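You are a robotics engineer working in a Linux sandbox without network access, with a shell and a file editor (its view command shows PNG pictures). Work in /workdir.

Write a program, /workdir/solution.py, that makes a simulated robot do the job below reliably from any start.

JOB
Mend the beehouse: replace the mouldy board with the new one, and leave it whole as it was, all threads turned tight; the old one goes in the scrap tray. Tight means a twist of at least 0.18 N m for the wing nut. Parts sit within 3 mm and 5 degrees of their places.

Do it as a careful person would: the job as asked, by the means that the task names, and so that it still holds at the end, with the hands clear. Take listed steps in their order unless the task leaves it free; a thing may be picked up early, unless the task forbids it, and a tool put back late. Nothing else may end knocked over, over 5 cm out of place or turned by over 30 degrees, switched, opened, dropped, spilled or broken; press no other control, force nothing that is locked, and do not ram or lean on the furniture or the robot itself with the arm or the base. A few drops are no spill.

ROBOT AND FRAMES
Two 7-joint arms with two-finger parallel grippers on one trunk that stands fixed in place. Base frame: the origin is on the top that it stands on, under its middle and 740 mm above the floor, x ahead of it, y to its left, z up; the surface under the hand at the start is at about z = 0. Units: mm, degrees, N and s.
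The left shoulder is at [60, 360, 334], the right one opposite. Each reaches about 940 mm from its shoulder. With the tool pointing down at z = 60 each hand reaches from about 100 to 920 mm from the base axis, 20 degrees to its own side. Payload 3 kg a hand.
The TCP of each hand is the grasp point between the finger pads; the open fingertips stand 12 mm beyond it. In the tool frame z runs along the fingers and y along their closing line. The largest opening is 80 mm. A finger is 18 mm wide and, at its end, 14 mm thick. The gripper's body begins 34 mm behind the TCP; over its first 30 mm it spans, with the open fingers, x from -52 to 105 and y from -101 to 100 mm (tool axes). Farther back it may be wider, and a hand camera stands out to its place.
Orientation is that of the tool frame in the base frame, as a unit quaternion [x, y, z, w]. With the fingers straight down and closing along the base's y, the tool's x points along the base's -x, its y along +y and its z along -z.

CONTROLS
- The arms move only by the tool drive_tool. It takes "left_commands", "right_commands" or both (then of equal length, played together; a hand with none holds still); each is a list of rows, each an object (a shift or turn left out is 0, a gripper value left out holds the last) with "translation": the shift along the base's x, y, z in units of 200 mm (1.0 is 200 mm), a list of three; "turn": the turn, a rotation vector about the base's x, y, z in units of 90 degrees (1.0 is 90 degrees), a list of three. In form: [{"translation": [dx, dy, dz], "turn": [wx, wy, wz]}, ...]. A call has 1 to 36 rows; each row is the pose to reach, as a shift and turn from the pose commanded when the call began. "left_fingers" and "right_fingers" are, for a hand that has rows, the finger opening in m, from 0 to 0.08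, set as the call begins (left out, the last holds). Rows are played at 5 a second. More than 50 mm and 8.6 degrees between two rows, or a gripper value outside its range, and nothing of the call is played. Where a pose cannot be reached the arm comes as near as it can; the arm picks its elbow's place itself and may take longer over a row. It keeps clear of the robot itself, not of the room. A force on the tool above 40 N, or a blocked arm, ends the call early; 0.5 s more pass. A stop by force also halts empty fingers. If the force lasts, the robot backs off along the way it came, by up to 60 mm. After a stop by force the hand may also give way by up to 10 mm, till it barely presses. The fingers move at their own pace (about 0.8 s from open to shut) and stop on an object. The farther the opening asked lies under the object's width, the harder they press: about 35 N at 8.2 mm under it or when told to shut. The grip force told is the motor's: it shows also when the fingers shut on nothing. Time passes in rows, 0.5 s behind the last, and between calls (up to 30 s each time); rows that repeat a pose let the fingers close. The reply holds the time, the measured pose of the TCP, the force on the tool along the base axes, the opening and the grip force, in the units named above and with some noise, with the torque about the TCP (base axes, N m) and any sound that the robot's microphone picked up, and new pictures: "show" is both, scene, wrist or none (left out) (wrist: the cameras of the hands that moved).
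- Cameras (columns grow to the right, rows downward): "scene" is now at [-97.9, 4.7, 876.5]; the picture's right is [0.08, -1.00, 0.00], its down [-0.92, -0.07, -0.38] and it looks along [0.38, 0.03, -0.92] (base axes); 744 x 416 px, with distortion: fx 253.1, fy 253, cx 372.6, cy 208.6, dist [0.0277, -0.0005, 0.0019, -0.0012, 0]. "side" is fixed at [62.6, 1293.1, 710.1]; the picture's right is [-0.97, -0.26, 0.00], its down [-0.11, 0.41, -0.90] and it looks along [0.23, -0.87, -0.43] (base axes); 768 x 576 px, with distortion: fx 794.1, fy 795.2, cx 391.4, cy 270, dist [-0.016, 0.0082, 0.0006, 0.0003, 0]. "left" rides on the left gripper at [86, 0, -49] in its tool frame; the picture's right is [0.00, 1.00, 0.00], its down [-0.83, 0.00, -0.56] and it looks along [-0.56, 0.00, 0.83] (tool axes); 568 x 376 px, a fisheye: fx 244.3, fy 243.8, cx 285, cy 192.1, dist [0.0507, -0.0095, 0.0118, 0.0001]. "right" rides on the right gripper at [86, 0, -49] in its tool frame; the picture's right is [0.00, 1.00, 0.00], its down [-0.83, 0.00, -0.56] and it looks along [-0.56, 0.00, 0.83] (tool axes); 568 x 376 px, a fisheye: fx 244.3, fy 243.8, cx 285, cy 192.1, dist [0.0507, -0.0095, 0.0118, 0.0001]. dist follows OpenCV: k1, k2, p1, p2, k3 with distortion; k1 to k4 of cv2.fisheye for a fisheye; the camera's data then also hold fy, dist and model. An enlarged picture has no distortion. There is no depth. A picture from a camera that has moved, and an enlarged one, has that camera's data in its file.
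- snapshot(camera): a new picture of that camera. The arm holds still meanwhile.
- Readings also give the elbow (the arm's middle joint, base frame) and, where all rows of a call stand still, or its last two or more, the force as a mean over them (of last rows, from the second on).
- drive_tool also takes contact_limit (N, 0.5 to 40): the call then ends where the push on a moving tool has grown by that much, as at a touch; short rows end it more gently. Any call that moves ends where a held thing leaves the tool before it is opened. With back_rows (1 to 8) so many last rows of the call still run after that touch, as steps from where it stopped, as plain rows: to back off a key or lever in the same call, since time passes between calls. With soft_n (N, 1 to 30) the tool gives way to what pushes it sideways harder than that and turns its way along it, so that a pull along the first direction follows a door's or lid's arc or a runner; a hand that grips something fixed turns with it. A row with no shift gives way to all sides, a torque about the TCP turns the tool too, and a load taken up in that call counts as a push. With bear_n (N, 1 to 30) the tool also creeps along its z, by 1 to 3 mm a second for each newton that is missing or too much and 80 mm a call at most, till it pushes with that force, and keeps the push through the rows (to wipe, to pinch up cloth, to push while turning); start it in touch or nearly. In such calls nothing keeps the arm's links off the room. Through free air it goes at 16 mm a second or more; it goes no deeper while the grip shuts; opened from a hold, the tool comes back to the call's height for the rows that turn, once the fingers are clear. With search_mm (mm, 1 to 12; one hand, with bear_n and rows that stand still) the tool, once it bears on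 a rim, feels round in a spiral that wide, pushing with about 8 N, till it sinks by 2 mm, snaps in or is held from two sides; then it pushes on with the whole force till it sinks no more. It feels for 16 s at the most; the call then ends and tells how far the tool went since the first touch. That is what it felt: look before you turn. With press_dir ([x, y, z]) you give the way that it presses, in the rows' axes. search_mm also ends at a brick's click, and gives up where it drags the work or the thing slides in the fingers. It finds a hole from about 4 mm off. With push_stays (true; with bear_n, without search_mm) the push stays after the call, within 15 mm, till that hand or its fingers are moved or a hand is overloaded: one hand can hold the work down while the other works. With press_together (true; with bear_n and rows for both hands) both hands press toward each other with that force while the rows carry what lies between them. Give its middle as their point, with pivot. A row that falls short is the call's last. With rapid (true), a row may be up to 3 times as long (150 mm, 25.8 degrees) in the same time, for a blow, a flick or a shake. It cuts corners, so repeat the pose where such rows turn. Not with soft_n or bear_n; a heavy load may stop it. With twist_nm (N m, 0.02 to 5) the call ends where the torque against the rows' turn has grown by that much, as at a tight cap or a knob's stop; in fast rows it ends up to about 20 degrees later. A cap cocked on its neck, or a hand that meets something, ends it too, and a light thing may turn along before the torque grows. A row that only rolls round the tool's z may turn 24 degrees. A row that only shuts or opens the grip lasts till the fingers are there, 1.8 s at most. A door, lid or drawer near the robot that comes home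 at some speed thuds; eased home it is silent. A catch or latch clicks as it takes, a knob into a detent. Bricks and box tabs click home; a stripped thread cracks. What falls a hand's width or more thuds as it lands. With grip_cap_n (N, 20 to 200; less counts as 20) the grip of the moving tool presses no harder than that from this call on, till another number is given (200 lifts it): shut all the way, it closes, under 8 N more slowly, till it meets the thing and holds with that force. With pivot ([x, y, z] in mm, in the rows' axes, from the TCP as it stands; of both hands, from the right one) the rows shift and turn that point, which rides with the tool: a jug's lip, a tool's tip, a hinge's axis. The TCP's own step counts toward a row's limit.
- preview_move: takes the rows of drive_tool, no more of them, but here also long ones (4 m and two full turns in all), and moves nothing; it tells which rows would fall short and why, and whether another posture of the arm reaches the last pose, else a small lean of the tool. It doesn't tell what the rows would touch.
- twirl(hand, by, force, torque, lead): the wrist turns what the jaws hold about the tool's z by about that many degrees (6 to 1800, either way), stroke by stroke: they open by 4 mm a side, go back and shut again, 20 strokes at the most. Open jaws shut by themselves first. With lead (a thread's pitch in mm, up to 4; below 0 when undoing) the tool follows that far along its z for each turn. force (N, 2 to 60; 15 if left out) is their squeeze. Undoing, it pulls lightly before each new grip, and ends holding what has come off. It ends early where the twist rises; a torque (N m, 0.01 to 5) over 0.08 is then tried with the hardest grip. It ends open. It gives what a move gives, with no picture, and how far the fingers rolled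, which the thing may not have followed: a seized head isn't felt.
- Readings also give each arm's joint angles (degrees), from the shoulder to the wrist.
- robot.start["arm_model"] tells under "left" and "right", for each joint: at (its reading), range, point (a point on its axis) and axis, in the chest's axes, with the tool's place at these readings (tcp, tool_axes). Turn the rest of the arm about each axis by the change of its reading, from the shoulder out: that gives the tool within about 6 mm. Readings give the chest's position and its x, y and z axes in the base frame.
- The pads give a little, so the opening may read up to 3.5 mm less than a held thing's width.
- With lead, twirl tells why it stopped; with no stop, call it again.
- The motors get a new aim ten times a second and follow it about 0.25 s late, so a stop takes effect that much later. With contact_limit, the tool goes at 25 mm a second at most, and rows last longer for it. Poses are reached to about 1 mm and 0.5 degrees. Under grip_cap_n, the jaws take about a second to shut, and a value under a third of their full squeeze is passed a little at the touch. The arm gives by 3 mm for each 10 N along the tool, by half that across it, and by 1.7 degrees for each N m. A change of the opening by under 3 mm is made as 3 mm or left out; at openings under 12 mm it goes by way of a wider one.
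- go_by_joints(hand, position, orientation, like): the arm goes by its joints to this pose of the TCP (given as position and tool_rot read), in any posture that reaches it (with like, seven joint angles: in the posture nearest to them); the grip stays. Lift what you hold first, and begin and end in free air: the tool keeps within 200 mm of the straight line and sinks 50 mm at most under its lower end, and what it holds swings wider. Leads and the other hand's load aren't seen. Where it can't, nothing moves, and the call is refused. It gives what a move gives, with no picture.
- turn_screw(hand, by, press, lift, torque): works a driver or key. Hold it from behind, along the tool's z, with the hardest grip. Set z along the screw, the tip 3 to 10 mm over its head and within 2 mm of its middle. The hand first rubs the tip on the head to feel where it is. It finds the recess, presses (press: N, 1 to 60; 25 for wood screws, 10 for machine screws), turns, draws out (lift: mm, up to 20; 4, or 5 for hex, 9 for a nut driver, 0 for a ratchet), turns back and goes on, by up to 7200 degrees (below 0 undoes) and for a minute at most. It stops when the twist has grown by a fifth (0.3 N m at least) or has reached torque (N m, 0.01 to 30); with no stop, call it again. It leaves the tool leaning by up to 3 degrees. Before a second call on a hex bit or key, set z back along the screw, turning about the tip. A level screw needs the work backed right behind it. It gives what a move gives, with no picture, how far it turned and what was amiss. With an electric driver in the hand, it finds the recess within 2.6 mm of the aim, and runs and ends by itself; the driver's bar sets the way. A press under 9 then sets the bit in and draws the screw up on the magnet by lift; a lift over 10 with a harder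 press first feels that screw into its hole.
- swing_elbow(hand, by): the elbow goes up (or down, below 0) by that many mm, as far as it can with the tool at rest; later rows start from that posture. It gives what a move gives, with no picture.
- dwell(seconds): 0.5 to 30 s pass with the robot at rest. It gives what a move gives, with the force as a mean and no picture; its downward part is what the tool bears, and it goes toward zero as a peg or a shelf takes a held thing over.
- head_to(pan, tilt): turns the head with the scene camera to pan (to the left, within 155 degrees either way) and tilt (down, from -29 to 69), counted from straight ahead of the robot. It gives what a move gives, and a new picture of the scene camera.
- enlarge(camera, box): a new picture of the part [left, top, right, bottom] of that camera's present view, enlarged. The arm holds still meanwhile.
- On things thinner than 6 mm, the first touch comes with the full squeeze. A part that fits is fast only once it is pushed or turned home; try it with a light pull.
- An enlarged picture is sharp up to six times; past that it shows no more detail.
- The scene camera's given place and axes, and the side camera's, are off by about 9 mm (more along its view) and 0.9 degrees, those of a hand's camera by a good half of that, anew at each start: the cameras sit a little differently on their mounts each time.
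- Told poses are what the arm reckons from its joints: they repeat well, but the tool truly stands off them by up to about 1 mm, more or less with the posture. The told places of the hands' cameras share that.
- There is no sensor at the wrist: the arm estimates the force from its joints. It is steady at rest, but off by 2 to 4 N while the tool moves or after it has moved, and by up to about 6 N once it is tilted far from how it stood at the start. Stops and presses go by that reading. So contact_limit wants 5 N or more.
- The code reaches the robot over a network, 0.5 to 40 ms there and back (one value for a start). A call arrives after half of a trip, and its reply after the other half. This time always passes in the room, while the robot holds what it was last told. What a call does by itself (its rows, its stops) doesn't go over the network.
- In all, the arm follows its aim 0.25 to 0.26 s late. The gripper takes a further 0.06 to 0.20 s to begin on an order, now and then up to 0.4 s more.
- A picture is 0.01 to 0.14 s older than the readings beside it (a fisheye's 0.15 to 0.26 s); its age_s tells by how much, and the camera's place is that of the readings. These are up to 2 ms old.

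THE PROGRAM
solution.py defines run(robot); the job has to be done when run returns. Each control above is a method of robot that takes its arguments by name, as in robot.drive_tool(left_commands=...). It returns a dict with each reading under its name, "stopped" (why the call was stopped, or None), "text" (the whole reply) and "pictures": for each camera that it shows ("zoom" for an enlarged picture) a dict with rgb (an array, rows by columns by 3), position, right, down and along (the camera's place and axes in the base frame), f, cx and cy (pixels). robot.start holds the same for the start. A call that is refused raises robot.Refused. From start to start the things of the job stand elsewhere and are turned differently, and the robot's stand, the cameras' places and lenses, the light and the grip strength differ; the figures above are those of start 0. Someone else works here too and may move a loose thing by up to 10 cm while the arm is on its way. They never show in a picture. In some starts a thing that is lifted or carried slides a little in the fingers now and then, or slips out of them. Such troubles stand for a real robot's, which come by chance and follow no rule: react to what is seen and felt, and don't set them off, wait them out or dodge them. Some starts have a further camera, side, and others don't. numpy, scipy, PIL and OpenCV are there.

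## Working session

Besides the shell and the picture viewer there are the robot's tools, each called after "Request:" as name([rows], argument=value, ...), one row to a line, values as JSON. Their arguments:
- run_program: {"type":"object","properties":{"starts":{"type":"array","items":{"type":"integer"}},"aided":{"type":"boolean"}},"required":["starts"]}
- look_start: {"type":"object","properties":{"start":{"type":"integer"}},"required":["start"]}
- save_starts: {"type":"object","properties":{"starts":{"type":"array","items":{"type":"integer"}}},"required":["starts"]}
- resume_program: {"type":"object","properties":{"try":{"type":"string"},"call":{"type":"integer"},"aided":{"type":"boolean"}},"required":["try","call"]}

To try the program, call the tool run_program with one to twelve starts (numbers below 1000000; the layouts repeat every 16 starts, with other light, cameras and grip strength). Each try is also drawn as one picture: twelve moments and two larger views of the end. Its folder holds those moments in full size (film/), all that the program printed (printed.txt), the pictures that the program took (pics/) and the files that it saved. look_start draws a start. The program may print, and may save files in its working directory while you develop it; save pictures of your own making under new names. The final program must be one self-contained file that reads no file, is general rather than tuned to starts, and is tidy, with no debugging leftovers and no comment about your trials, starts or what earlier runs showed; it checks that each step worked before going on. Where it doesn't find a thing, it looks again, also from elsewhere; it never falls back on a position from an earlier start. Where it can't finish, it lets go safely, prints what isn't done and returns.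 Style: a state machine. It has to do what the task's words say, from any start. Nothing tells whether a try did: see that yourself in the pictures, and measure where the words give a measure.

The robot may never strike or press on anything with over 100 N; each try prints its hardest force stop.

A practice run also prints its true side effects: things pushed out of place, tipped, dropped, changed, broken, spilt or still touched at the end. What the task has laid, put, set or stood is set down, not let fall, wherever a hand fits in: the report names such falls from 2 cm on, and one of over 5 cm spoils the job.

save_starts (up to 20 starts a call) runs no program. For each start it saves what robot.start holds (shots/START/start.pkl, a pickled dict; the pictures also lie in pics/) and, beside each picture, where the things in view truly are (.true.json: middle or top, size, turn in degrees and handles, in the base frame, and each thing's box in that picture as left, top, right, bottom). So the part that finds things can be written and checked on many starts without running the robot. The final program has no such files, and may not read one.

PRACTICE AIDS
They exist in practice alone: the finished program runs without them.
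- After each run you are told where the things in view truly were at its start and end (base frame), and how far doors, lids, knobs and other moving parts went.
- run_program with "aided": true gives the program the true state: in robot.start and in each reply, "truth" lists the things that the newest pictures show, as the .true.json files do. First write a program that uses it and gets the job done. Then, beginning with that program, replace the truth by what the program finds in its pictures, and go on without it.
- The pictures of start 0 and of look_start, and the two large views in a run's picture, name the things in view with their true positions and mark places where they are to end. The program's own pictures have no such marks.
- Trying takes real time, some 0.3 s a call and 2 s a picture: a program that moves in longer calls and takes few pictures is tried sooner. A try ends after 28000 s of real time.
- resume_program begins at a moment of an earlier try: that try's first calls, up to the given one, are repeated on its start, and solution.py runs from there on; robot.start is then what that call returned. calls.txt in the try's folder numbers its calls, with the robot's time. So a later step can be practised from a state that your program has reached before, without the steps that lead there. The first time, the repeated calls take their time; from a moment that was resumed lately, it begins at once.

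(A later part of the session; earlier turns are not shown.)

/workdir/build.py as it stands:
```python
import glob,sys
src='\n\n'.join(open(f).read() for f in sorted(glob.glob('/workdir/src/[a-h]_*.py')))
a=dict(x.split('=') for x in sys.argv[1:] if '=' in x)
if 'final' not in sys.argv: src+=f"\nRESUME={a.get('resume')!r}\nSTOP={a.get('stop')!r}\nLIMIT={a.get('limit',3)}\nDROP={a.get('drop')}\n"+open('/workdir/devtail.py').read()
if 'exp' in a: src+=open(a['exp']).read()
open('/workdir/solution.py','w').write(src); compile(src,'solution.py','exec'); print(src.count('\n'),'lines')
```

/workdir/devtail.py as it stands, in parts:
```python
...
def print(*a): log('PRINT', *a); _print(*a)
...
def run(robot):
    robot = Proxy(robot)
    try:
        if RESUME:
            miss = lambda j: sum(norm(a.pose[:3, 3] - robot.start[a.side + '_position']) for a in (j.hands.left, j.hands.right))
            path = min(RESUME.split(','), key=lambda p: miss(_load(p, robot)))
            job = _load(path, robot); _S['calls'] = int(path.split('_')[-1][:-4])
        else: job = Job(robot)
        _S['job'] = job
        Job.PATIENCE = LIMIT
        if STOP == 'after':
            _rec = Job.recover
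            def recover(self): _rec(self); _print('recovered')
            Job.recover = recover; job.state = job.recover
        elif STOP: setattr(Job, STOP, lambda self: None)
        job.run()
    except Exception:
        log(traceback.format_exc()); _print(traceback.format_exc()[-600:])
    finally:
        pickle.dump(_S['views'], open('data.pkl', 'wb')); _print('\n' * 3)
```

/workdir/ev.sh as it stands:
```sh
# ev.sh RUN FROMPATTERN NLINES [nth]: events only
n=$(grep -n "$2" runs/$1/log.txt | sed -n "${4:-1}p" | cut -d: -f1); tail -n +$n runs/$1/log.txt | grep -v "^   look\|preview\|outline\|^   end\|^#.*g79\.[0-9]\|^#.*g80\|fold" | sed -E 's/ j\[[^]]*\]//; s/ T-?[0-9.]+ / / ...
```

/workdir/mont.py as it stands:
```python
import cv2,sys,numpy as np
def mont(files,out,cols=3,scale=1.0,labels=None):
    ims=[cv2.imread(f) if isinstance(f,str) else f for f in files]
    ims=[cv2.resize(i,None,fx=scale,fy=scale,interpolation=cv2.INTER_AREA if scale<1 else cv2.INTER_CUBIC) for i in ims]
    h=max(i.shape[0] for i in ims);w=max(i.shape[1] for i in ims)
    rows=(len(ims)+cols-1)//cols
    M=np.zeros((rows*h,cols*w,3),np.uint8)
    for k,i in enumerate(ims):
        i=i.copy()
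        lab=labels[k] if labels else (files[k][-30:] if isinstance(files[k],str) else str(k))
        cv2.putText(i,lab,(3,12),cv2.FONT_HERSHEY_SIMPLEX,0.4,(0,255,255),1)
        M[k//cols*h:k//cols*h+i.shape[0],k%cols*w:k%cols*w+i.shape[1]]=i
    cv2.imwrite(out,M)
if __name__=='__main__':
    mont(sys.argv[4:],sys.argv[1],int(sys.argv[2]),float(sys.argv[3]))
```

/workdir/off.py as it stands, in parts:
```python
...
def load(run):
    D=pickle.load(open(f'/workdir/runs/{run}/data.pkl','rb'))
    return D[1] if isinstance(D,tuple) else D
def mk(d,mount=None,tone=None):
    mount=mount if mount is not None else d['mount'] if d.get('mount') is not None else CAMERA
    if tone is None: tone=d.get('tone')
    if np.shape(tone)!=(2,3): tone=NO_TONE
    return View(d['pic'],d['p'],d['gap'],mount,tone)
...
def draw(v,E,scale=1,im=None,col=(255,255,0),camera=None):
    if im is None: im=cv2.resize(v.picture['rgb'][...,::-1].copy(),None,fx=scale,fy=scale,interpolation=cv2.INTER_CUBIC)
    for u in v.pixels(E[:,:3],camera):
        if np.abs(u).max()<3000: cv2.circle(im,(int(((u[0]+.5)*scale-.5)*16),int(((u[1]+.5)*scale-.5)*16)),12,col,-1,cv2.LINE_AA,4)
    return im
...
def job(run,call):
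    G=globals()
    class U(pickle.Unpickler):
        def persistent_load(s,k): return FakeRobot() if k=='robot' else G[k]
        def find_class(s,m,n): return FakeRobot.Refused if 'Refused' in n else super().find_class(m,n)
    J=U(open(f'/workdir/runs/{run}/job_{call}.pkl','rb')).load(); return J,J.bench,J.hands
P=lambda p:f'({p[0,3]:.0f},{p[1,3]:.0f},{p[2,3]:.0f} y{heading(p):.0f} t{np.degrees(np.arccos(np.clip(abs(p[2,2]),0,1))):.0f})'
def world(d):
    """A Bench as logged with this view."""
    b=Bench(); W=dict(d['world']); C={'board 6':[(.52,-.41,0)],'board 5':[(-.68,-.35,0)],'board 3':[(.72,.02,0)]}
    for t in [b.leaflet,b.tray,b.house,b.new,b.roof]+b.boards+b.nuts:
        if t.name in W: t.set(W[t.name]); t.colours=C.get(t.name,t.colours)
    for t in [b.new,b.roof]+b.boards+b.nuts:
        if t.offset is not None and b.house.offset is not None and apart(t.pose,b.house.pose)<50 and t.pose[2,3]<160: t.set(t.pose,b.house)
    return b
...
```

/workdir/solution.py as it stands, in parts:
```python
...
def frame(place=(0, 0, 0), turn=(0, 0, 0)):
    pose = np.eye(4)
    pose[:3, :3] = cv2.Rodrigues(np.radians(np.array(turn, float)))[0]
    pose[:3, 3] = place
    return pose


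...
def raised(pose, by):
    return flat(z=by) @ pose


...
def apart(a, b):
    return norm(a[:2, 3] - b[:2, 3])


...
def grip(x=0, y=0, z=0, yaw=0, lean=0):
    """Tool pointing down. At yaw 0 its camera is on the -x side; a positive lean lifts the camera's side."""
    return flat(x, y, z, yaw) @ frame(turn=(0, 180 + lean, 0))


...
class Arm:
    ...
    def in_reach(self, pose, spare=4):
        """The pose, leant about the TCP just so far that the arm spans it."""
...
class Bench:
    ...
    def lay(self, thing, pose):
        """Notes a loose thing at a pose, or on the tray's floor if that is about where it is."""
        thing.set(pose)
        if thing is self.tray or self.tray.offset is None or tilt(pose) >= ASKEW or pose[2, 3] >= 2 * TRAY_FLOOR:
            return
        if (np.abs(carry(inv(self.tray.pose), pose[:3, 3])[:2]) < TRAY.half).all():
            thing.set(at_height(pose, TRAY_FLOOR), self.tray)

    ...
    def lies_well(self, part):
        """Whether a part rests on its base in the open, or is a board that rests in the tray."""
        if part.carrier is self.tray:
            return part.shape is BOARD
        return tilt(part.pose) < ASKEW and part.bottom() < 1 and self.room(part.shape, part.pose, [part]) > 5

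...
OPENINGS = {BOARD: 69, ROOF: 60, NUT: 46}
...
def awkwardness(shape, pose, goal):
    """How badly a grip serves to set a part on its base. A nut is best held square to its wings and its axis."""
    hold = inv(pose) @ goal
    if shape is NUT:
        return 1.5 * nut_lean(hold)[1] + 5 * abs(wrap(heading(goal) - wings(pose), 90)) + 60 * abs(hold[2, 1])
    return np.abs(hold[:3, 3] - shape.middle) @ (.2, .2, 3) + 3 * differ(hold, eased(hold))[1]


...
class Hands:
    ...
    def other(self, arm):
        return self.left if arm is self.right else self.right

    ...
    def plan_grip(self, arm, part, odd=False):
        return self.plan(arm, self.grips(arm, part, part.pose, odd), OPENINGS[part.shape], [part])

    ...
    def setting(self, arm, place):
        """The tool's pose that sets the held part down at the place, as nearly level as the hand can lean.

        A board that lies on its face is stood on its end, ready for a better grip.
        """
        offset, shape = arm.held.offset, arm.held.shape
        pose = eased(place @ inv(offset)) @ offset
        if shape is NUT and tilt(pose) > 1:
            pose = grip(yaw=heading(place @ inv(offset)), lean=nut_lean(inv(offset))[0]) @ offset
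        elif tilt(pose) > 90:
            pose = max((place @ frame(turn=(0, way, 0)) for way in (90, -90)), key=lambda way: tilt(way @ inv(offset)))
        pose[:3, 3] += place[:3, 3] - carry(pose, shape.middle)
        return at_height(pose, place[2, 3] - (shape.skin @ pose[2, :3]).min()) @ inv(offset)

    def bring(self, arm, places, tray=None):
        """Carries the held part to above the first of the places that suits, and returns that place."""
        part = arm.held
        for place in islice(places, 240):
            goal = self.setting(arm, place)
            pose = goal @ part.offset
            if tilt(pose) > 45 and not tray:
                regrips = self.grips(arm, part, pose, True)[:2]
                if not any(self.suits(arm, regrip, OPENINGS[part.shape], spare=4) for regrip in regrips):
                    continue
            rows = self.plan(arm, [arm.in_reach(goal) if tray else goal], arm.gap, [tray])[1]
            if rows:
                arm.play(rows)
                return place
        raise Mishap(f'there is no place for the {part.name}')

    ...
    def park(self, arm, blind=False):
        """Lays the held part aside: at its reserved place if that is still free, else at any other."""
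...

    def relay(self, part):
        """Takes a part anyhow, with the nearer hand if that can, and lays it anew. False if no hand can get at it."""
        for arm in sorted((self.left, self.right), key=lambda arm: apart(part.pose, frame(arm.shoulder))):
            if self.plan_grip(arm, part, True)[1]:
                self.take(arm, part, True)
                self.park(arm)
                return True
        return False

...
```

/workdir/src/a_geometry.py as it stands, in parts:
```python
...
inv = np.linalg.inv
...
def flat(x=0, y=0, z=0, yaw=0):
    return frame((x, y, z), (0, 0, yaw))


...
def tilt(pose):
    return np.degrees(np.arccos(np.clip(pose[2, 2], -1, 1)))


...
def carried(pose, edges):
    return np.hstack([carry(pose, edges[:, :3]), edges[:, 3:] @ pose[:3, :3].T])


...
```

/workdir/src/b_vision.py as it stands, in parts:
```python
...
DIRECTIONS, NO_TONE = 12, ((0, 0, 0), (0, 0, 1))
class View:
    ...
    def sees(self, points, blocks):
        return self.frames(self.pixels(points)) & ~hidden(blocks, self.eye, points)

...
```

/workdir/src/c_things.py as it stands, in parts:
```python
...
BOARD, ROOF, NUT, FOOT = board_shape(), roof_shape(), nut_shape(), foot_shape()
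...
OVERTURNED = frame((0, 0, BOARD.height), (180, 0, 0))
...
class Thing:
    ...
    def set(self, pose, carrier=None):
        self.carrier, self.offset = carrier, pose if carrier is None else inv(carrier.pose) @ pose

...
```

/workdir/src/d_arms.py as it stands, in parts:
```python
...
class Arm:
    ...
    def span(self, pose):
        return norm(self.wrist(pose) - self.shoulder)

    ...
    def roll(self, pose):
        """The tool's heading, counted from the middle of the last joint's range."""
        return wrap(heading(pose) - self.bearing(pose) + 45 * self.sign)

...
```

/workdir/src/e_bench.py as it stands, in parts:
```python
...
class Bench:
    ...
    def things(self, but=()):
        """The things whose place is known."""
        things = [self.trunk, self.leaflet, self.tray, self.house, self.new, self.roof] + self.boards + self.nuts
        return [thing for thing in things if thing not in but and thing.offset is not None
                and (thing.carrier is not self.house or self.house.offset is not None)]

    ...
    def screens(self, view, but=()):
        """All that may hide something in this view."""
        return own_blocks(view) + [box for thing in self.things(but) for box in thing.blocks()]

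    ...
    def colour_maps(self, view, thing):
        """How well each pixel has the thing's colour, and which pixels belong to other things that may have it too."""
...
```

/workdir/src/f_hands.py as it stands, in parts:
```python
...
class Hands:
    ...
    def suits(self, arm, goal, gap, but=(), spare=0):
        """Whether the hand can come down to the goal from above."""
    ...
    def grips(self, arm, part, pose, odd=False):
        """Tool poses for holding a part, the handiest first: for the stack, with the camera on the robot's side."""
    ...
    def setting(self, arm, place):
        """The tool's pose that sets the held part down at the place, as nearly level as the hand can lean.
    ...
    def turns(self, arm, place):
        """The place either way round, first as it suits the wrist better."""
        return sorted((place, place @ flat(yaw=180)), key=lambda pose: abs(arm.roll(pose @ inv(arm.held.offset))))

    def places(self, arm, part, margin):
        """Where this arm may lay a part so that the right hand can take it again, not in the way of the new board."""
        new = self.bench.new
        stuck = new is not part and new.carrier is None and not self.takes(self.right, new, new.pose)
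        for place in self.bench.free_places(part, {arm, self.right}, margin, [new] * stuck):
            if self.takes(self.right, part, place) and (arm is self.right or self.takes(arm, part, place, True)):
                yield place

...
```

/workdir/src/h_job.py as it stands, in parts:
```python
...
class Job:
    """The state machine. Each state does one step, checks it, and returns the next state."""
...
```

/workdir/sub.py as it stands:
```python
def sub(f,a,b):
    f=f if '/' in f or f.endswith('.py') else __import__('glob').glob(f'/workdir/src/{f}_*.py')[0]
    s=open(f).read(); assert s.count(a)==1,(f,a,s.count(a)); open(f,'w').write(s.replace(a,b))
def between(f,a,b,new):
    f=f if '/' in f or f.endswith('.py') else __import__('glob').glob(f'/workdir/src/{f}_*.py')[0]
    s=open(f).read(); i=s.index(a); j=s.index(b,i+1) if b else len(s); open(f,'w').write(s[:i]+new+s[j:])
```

Request:
resume_program(try="029_start54", call=134, aided=true)

```text
start 54: the program ran to its end; ended at 573 s after 97 calls; force stops 0; side effects: none; picture: runs/033_start54/film.png
truly, at the start (base frame, mm): blue nest board middle [285.0, 120.0, 30.0], turned -90.0 degrees; white nest board middle [285.0, 120.0, 46.0], turned -90.0 degrees; red nest board middle [285.0, 120.0, 62.0], turned -90.0 degrees; new board middle [298.0, 359.0, 8.0], turned 52.0 degrees; green nest board middle [285.0, 120.0, 94.0], turned -90.0 degrees; orange nest board middle [285.0, 120.0, 110.0], turned -90.0 degrees; nest roof middle [285.0, 120.0, 133.0], turned -90.0 degrees; wing nut middle [240.0, 120.0, 158.0], turned -90.0 degrees; wing nut middle [330.0, 120.0, 158.0], turned -90.0 degrees; mouldy board middle [285.0, 120.0, 78.0], turned -90.0 degrees; scrap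 tray top [329.0, -289.0, 4.0], turned -81.0 degrees; leaflet middle [504.0, 89.0, 133.0], turned -89.0 degrees
truly, at the end (base frame, mm): blue nest board middle [285.0, 120.0, 30.0], turned -90.0 degrees; white nest board middle [285.0, 120.0, 46.0], turned -90.0 degrees; red nest board middle [285.0, 120.0, 62.0], turned -90.0 degrees; new board middle [298.0, 359.0, 8.0], turned 52.0 degrees; green nest board middle [285.0, 120.0, 94.0], turned -90.0 degrees; orange nest board middle [282.0, 120.0, 169.0], turned -90.0 degrees; nest roof middle [270.0, -50.0, 15.0], turned 0.0 degrees; wing nut middle [359.0, -50.0, 10.0], turned -174.0 degrees; wing nut middle [315.0, -185.0, 10.0], turned -83.0 degrees; mouldy board middle [285.0, 120.0, 78.0], turned -90.0 degrees; scrap tray top [329.0, -289.0, 4.0], turned -81.0 degrees
Mishap: the board 6 is not where it was
Mishap: the board 6 is not where it was
Mishap: the board 6 is not where it was
Mishap: the board 6 is not where it was
Mishap: the board 6 is not where it was
Mishap: the board 6 is not where it was
Mishap: the board 6 is not where it was
Not done: the roof is not in its place; the board 6 is not in its place; the near wing nut is not known to be tight; the far wing nut is not known to be tight; the mouldy board is not replaced
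```

Request:
resume_program(try="029_start53", call=218, aided=true)

```text
start 53: the program ran to its end; ended at 519 s after 41 calls; force stops 0; side effects: none; picture: runs/034_start53/film.png
truly, at the start (base frame, mm): blue nest board middle [285.0, 170.0, 30.0], turned -90.0 degrees; white nest board middle [285.0, 170.0, 46.0], turned -90.0 degrees; red nest board middle [285.0, 170.0, 62.0], turned -90.0 degrees; new board middle [354.0, 325.0, 8.0], turned 56.0 degrees; green nest board middle [285.0, 170.0, 94.0], turned -90.0 degrees; orange nest board middle [285.0, 170.0, 110.0], turned -90.0 degrees; nest roof middle [285.0, 170.0, 133.0], turned -90.0 degrees; wing nut middle [240.0, 170.0, 158.0], turned -90.0 degrees; wing nut middle [330.0, 170.0, 158.0], turned -90.0 degrees; mouldy board middle [285.0, 170.0, 78.0], turned -90.0 degrees; scrap tray top [257.0, -72.0, 4.0], turned -75.0 degrees; leaflet middle [570.0, 48.0, 133.0], turned -84.0 degrees
truly, at the end (base frame, mm): blue nest board middle [286.0, 169.0, 30.0], turned -90.0 degrees; white nest board middle [286.0, 169.0, 46.0], turned -90.0 degrees; red nest board middle [286.0, 169.0, 62.0], turned -90.0 degrees; new board middle [390.0, 326.0, 8.0], turned -75.0 degrees; green nest board middle [345.0, 54.0, 8.0], turned 89.0 degrees; orange nest board middle [374.0, -334.0, 8.0], turned -120.0 degrees; nest roof middle [360.0, -187.0, 15.0], turned 105.0 degrees; wing nut middle [403.0, -20.0, 10.0], turned -160.0 degrees; wing nut middle [599.0, -333.0, 10.0], turned 167.0 degrees; mouldy board middle [286.0, 170.0, 78.0], turned -90.0 degrees; scrap tray top [257.0, -73.0, 4.0], turned -75.0 degrees
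Mishap: there is no place for the board 5
Mishap: there is no place for the board 5
Mishap: there is no place for the board 5
Mishap: there is no place for the board 5
Mishap: there is no place for the board 5
Mishap: there is no place for the board 5
Mishap: there is no place for the board 5
Not done: the roof is not in its place; the board 6 is not in its place; the board 5 is not in its place; the near wing nut is not known to be tight; the far wing nut is not known to be tight; the mouldy board is not replaced
```

```bash
cd /workdir; ./ev.sh 033_start54 "== recover" 22 | cut -c1-125; echo; ./ev.sh 034_start53 "== recover" 30; grep -c preview runs/034_start53/log.txt; echo; ./ev.sh 032_start51 "== recover" 90 | grep -v "^#.*n[0-9][0-9] "
```

```text
== recover at call 134
> clear right
> trace board 6
 track beehouse False 0.32,0.31 [285.6 119.6 0.0 -0.3] err[0.6 -0.4 -70.0 -0.3] tilt0
 track board 6 True 0.80 [281.8 119.5 161.0 -0.1] err[-0.2 -0.5 0.0 -0.1] tilt0
> relay board 6
> seize left board 6 
#143 288.6 l n35 [294.2 120.4 220.6] -180 F[1 2 1] g69.1 
 track board 6 False 0.46 [281.8 119.5 161.0 -0.1] err[-0.2 -0.5 0.0 -0.1] tilt0
 seek [180.0 -389.0 0.0 45.0] 0.53
 track board 6 False 0.34,0.22 [180.0 -389.0 0.0 45.0] err[-102.0 -509.0 -161.0 45.0] tilt0
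PRINT Mishap: the board 6 is not where it was
== recover at call 144
> clear left
> trace board 6
 track beehouse False 0.27 [285.6 119.6 0.0 -0.3] err[0.6 -0.4 -70.0 -0.3] tilt0
 track board 6 True 0.84 [282.1 119.4 161.0 -0.0] err[0.1 -0.6 0.0 -0.0] tilt0
> relay board 6
> seize left board 6 
#157 332.2 l n35 [295.2 119.5 220.1] 180 F[2 -0 1] g69.1 
 track board 6 False 0.43 [282.1 119.4 161.0 -0.0] err[0.1 -0.6 0.0 -0.0] tilt0
 seek [186.0 -389.0 0.0 45.0] 0.52

== recover at call 218
> clear right
> trace board 5
> locate board 5
 patches [347.2 51.9]
 track board 5 True [346.6 53.6 17.4 -0.7] err[1.6 -0.7 1.4 -179.7] tilt180
 PIN board 5 True [346.6 53.6 17.4 -0.7] tilt177 err[1.6 -0.7 1.4 -179.7] tilt180
> relay board 5
> seize left board 5 
#239 454.9 l n28 [408.3 53.3 62.7] -1 F[0 -1 1] g69.6 
 track board 5 True [345.4 54.1 17.4 -1.5] err[0.4 -0.3 1.4 179.5] tilt180
#241 456.2 l n3 [416.5 52.9 37.6] -2 F[-0 -1 2] g69.6 
#242 458.8 l n10 [407.7 52.2 18.2] -1 F[-0 -1 1] g69.6 
#243 460.4 l n2 [407.7 52.1 18.1] -1 F[-0 -1 1] g57.8 
#244 462.5 l n8 [407.3 52.5 63.0] -2 F[-0 -1 -4] g57.8 
 fit [1.2 0.1 1.3] [-0.1 -0.8 0. ] 0.73
 hold board 5 [57. 0.1 27.4] err[-0.8 -0.3 0.4 179.6] tilt180
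> bring left 
PRINT Mishap: there is no place for the board 5
== recover at call 245
> clear left
#246 470.9 l n20 [408.0 52.5 230.0] -1 F[-1 0 -2] g57.8 
 fit [-0.2 0. 0.1] [-0.1 0.5 -0. ] 0.79
 hold board 5 [56.8 0.1 27.3] err[-0.0 -0.3 0.3 179.6] tilt180
> bring left 
PRINT Mishap: there is no place for the board 5
== recover at call 247
> clear left
 fit [-0.1 -0. 0. ] [-0.1 0.1 -0. ] 0.8
 hold board 5 [56.8 0.1 27.3] err[0.0 -0.3 0.3 179.6] tilt180
0

== recover at call 218
> clear right
#219 387.6 r n6 [272.4 39.6 230.0] 0 F[0 0 1] g0.0 
> trace new board
> locate new board
 patches [285.2 44.6] [279.3 31.7]
 track new board True [281.3 45.7 14.1 1.8] err[-0.8 -0.8 0.3 0.8] tilt27
 PIN new board True [281.3 45.7 14.1 1.8] tilt26 err[-0.8 -0.8 0.3 0.8] tilt27
> relay new board
> seize left new board 
 track new board False [281.3 45.7 14.1 1.8] err[-0.8 -0.8 0.3 0.8] tilt27
 seek [288.0 49.0 0.0 -0.0] 0.23
PRINT Mishap: the new board is not where it was
== recover at call 241
> clear left
> trace new board
> locate new board
 patches [285. 44.4] [278.6 34. ]
 track new board True [282.6 45.7 13.6 0.8] err[0.6 -0.8 -0.3 -0.2] tilt27
 PIN new board True [282.6 45.7 13.6 0.8] tilt26 err[0.6 -0.8 -0.3 -0.2] tilt27
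> relay new board
> seize left new board 
#267 474.0 l n1 [295.4 36.5 78.8] -179 F[-0 -1 0] g69.1 
 track new board False [282.6 45.7 13.6 0.8] err[0.6 -0.8 -0.3 -0.2] tilt27
 seek [288.0 49.0 0.0 5.0] 0.23
PRINT Mishap: the new board is not where it was
== recover at call 268
> clear left
> trace new board
> locate new board
 patches [285.5 45.1] [279.1 34.7]
 track new board True [282.4 46.3 15.5 0.6] err[0.1 -0.4 1.6 -0.4] tilt27
 PIN new board True [282.4 46.3 15.5 0.6] tilt27 err[0.1 -0.4 1.6 -0.4] tilt27
> relay new board
> seize left new board 
 track new board True [282.4 46.3 15.5 0.6] err[0.1 -0.4 1.6 -0.4] tilt27
#295 526.5 l n3 [296.9 26.3 56.1] 0 F[-0 -0 1] g69.1 
#297 530.7 l n2 [296.9 36.1 36.2] 0 F[-0 0 2] g57.0 
#298 532.8 l n8 [296.5 36.4 80.9] 0 F[0 -1 -1] g57.0 
 fit [-8.9 0.3 -0.2] [-0.2 2.2 0.5] 0.85
 hold new board [23.9 0.3 22.6] err[-7.6 -0.4 1.4 -0.1] tilt27
> bring left 
PRINT Mishap: the left hand was stopped in row 5 (left hand): the held thing left the tool; the commanded pose is n
== recover at call 301
> clear left
> bring left 
> set_down left 
 lower -6.0
#306 544.8 l n6 [394.9 -347.5 61.9] -30 F[-0 -1 -1] g68.8 
 track new board False 0.00,0.00 [375.0 -335.0 0.0 -30.0] err[75.0 -323.0 -23.0 138.0] tilt172
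 seek [558.0 -173.0 0.0 25.0] 0.06
> locate new board
#310 556.1 l n5 [381.4 818.1 520.8] 55 F[-0 -1 0] g68.8 
 patches [305.1 11.3]
 track new board True [300.1 -12.7 43.5 -167.3] err[0.7 0.2 4.6 0.7] tilt172
 PIN new board True [300.1 -12.7 43.5 -167.3] tilt172 err[0.7 0.2 4.6 0.7] tilt172
> trace new board
> locate new board
 patches [308.6 -9.2]
 track new board True [300.7 -13.7 41.7 -167.6] err[1.2 -0.7 2.8 0.4] tilt172
 PIN new board True [300.7 -13.7 41.7 -167.6] tilt172 err[1.2 -0.7 2.8 0.4] tilt172
> relay new board
> seize right new board 
 track new board True [300.8 -13.0 41.7 -168.1] err[1.4 0.0 2.8 -0.1] tilt172
#346 604.0 r n3 [374.6 -0.9 66.4] 12 F[2 -2 1] g69.1 
#348 608.1 r n2 [361.7 -1.3 48.1] 12 F[3 -0 1] g57.3 
#349 610.3 r n8 [360.7 -1.2 92.9] 12 F[2 -0 1] g57.3 
 fit [-1.7 -0.3 2.3] [0. 0.7 0.2] 0.9
 hold new board [45.3 0.3 44.8] err[0.3 -0.2 0.4 -0.2] tilt172
> bring right 
 fit [-0.1 -0.1 1.1] [-0. -0.2 0.1] 0.91
 hold new board [44.6 0.4 45.7] err[0.5 0.5 -0.2 0.6] tilt91
> set_down right 
 lower 0.1
#355 623.4 r n6 [501.3 -239.9 183.9] 120 F[1 0 1] g69.4 
> locate new board
 patches [ 511.3 -222.8]
 track new board True [500.4 -237.2 75.1 120.6] err[1.3 -0.3 0.0 -179.4] tilt90
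```

```bash
cd /workdir && grep -n "look\|track" runs/033_start54/log.txt | sed -n 1,9p | cut -c1-60; grep -n "look\|track" runs/032_start51/log.txt | sed -n 8,14p | cut -c1-60; cat > t52.py <<'E'
from off import *
ims=[]
for run,name,calls in (('033_start54','board 6',(144,)),('032_start51','new board',(241,))):
    D=load(run)
    for d in D:
        if d['call'] in calls:
            v=mk(d); W=dict(d['world']); p=W[name]
            b=world(d); t=[t for t in b.things() if t.name==name][0]
            E=carried(p,BOARD.fixed_edges); E=E[v.sees(E[:,:3],b.screens(v))]
            ims.append(draw(v,E,1)); m,k=b.colour_maps(v,t); ims.append((np.dstack([m,k*.6,m])*255).astype(np.uint8)); print(t.colours)
mont(ims,'v/a.png',2,1.3)
E
python t52.py
```

```text
5:   look 0 #137
6:   track beehouse False 0.32,0.31 [285.6 119.6 0.0 -0.3] e
8:   track board 6 True 0.80 [281.8 119.5 161.0 -0.1] err[-0
14:   look 1 #144
15:   track board 6 False 0.46 [281.8 119.5 161.0 -0.1] err[
17:   track board 6 False 0.34,0.22 [180.0 -389.0 0.0 45.0] 
26:   look 2 #151
27:   track beehouse False 0.27 [285.6 119.6 0.0 -0.3] err[0
29:   track board 6 True 0.84 [282.1 119.4 161.0 -0.0] err[0
20:   track new board True  [281.3 45.7 14.1 1.8] err[-0.8 -
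27:   look 7 #241
29:   track new board False  [281.3 45.7 14.1 1.8] err[-0.8 
40:   look 8 #248
43:   look 9 #251
44:   look 10 #252
46:   look 11 #255
[(0.52, -0.41, 0)]
[(0.05, -0.72, 0)]
```

View /workdir/v/a.png

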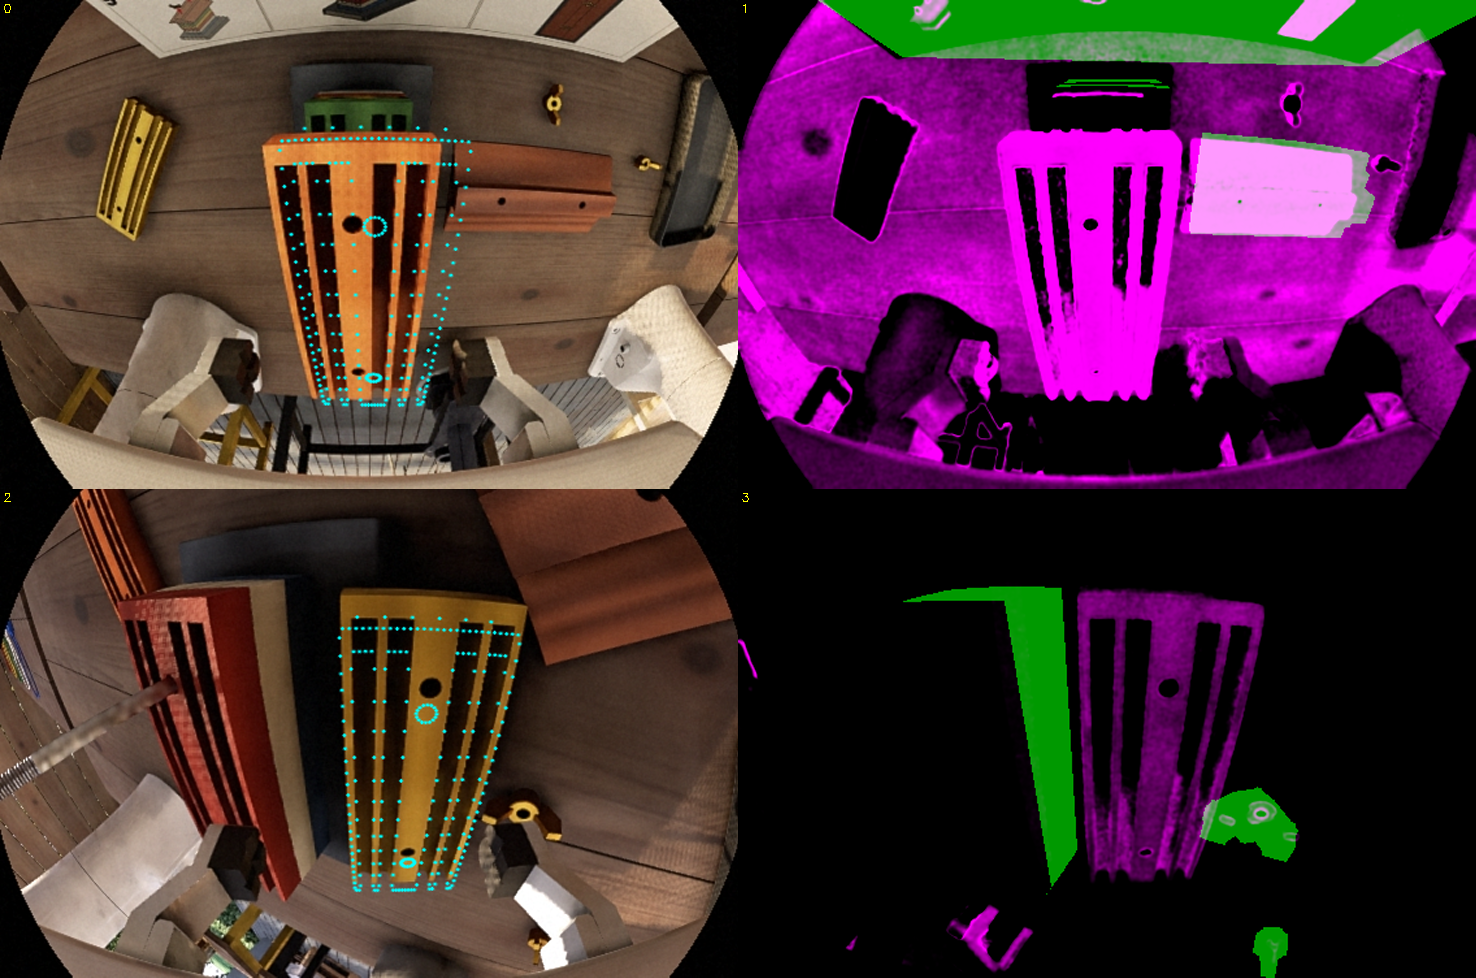

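```bash
cd /workdir && python - <<'E'
from sub import *
sub('/workdir/devtail.py',"""        else: job = Job(robot)
""","""            for a in (job.hands.left, job.hands.right):
                if isinstance(a.tone, tuple) and isinstance(a.tone[0], tuple): a.tone = NO_TONE
        else: job = Job(robot)
""")
E
grep -c "mount" runs/032_start51/log.txt runs/033_start54/log.txt runs/029_start51/log.txt
cat > t53.py <<'E'
from off import *
J,b,h=job('034_start53',245)
arm=h.left; part=arm.held; print(inv(part.offset)[:3,3], tilt(inv(part.offset)))
k=0
for place in islice(h.places(arm,part,22),0,40,4):
  for place in h.turns(arm,place):
    goal=h.setting(arm,place); pose=goal@part.offset
    rg=h.grips(arm,part,pose,True)
    print(P(place),P(goal),round(tilt(goal)),round(tilt(pose)),'span',round(arm.span(goal)),'roll',round(arm.roll(goal)),h.suits(arm,goal,57),[(round(tilt(g)),h.suits(arm,g,69,spare=4)) for g in rg[:3]],sum(h.suits(h.right,g,69,spare=4) for g in rg))
J,b,h=job('034_start53',218); h.right.held=None
part=b.boards[4]; part.set(flat(346,54,0,0)@OVERTURNED)
for arm in (h.left,h.right):
    print([(P(g),h.suits(arm,g,69,[part]),round(arm.span(g))) for g in h.grips(arm,part,part.pose,True)])
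E
python t53.py
```

```text
runs/032_start51/log.txt:0
runs/033_start54/log.txt:0
runs/029_start51/log.txt:2
[-63.23  -0.04  -0.95] 24.77268698713888
(510,-260,0 y-135 t0) (516,-254,138 y-135 t65) 115 90 span 681 roll -37 False [(132, False), (132, False), (132, False)] 6
(510,-260,0 y45 t0) (504,-266,138 y45 t65) 115 90 span 744 roll 145 False [(132, np.False_), (132, np.False_), (132, np.False_)] 1
[('(284,54,17 y-180 t42)', np.False_, 285), ('(408,54,17 y-0 t42)', np.False_, 516), ('(284,54,17 y-180 t34)', np.False_, 284), ('(408,54,17 y-0 t34)', np.False_, 489), ('(284,54,16 y-180 t24)', np.False_, 286), ('(408,54,16 y-0 t24)', np.True_, 458)]
[('(284,54,17 y-180 t42)', np.False_, 374), ('(408,54,17 y-0 t42)', np.False_, 576), ('(284,54,17 y-180 t34)', np.False_, 373), ('(408,54,17 y-0 t34)', np.False_, 553), ('(284,54,16 y-180 t24)', np.False_, 376), ('(408,54,16 y-0 t24)', np.True_, 525)]
```

```bash
cd /workdir && cat > e.py <<'E'
from sub import *
sub('f',"""        A board that lies on its face is stood on its end, ready for a better grip.
""","""        A board that lies on its face is stood on its end for a better grip, if the hand can lean so far.
""")
sub('f',"""            pose = max((place @ frame(turn=(0, way, 0)) for way in (90, -90)), key=lambda way: tilt(way @ inv(offset)))
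""","""            ends = (place @ frame(turn=(0, way, 0)) for way in (90, -90))
            pose = next((end for end in ends if tilt(end @ inv(offset)) > 119), place @ OVERTURNED)
""")
sub('f',"""            if tilt(pose) > 45 and not tray:
                regrips = self.grips(arm, part, pose, True)[:2]
                if not any(self.suits(arm, regrip, OPENINGS[part.shape], spare=4) for regrip in regrips):
                    continue
""","""            regrips = (self.suits(hand, regrip, OPENINGS[part.shape], [part], 4)
                       for hand in (arm, self.other(arm)) for regrip in self.grips(hand, part, pose, True)[:2])
            if tilt(pose) > 45 and not tray and not any(regrips):
                continue
""")
between('f',"    def relay(self, part):","            if self.plan_grip(arm, part, True)[1]:",'''    def handicap(self, arm, part):
        """How ill suited an arm is to take a part anyhow: by the best grip that it has, and by how far off it is."""
        goals = (goal for goal in self.grips(arm, part, part.pose, True)
                 if self.suits(arm, goal, OPENINGS[part.shape], [part]))
        awkward = next((awkwardness(part.shape, part.pose, goal) for goal in goals), np.inf)
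        return awkward + apart(part.pose, frame(arm.shoulder)) / 25

    def relay(self, part):
        """Takes a part anyhow and lays it anew. False if no hand can get at it."""
        for arm in sorted((self.left, self.right), key=lambda arm: self.handicap(arm, part)):
''')
E
python e.py && python build.py final && awk 'length>120' solution.py
cat > t53.py <<'E'
from off import *
J,b,h=job('034_start53',245)
arm=h.left; part=arm.held
def fake(a):
    def play(rows,gap=None,**k): a.aim=a.pose=rows[-1]; return True
    a.play=play
fake(h.left); fake(h.right); h.calibrate=lambda a:None
h.check_hold=lambda a:None
def sd(arm,place,blind=False):
    pose=h.setting(arm,place)@part.offset; print(arm.side,'set',P(pose),round(tilt(pose))); b.lay(part,pose); arm.held=None
h.set_down=sd
def take(arm,part,odd):
    g=h.plan_grip(arm,part,odd)[0]; print(arm.side,'grip',P(g)); arm.aim=arm.pose=g; part.set(part.pose,arm); arm.held=part; arm.aim=arm.pose=arm.in_reach(raised(g,45)); arm.gap=57
h.take=take
t=time.time(); h.park(arm); print(time.time()-t)
for i in range(3):
    if b.lies_well(part): break
    print(h.relay(part),time.time()-t)
E
python t53.py
```

```text
1853 lines
left set (540,-245,16 y-150 t0) 180
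4.205779075622559
left grip (486,-276,17 y-150 t42)
left set (473,-286,75 y-30 t90) 90
True 7.43299674987793
right grip (488,-294,90 y150 t48)
right set (495,-290,0 y150 t0) 0
True 9.119000911712646
```

```bash
cd /workdir
python build.py limit=9 drop=3,.25,.2
```

```text
1993 lines
```

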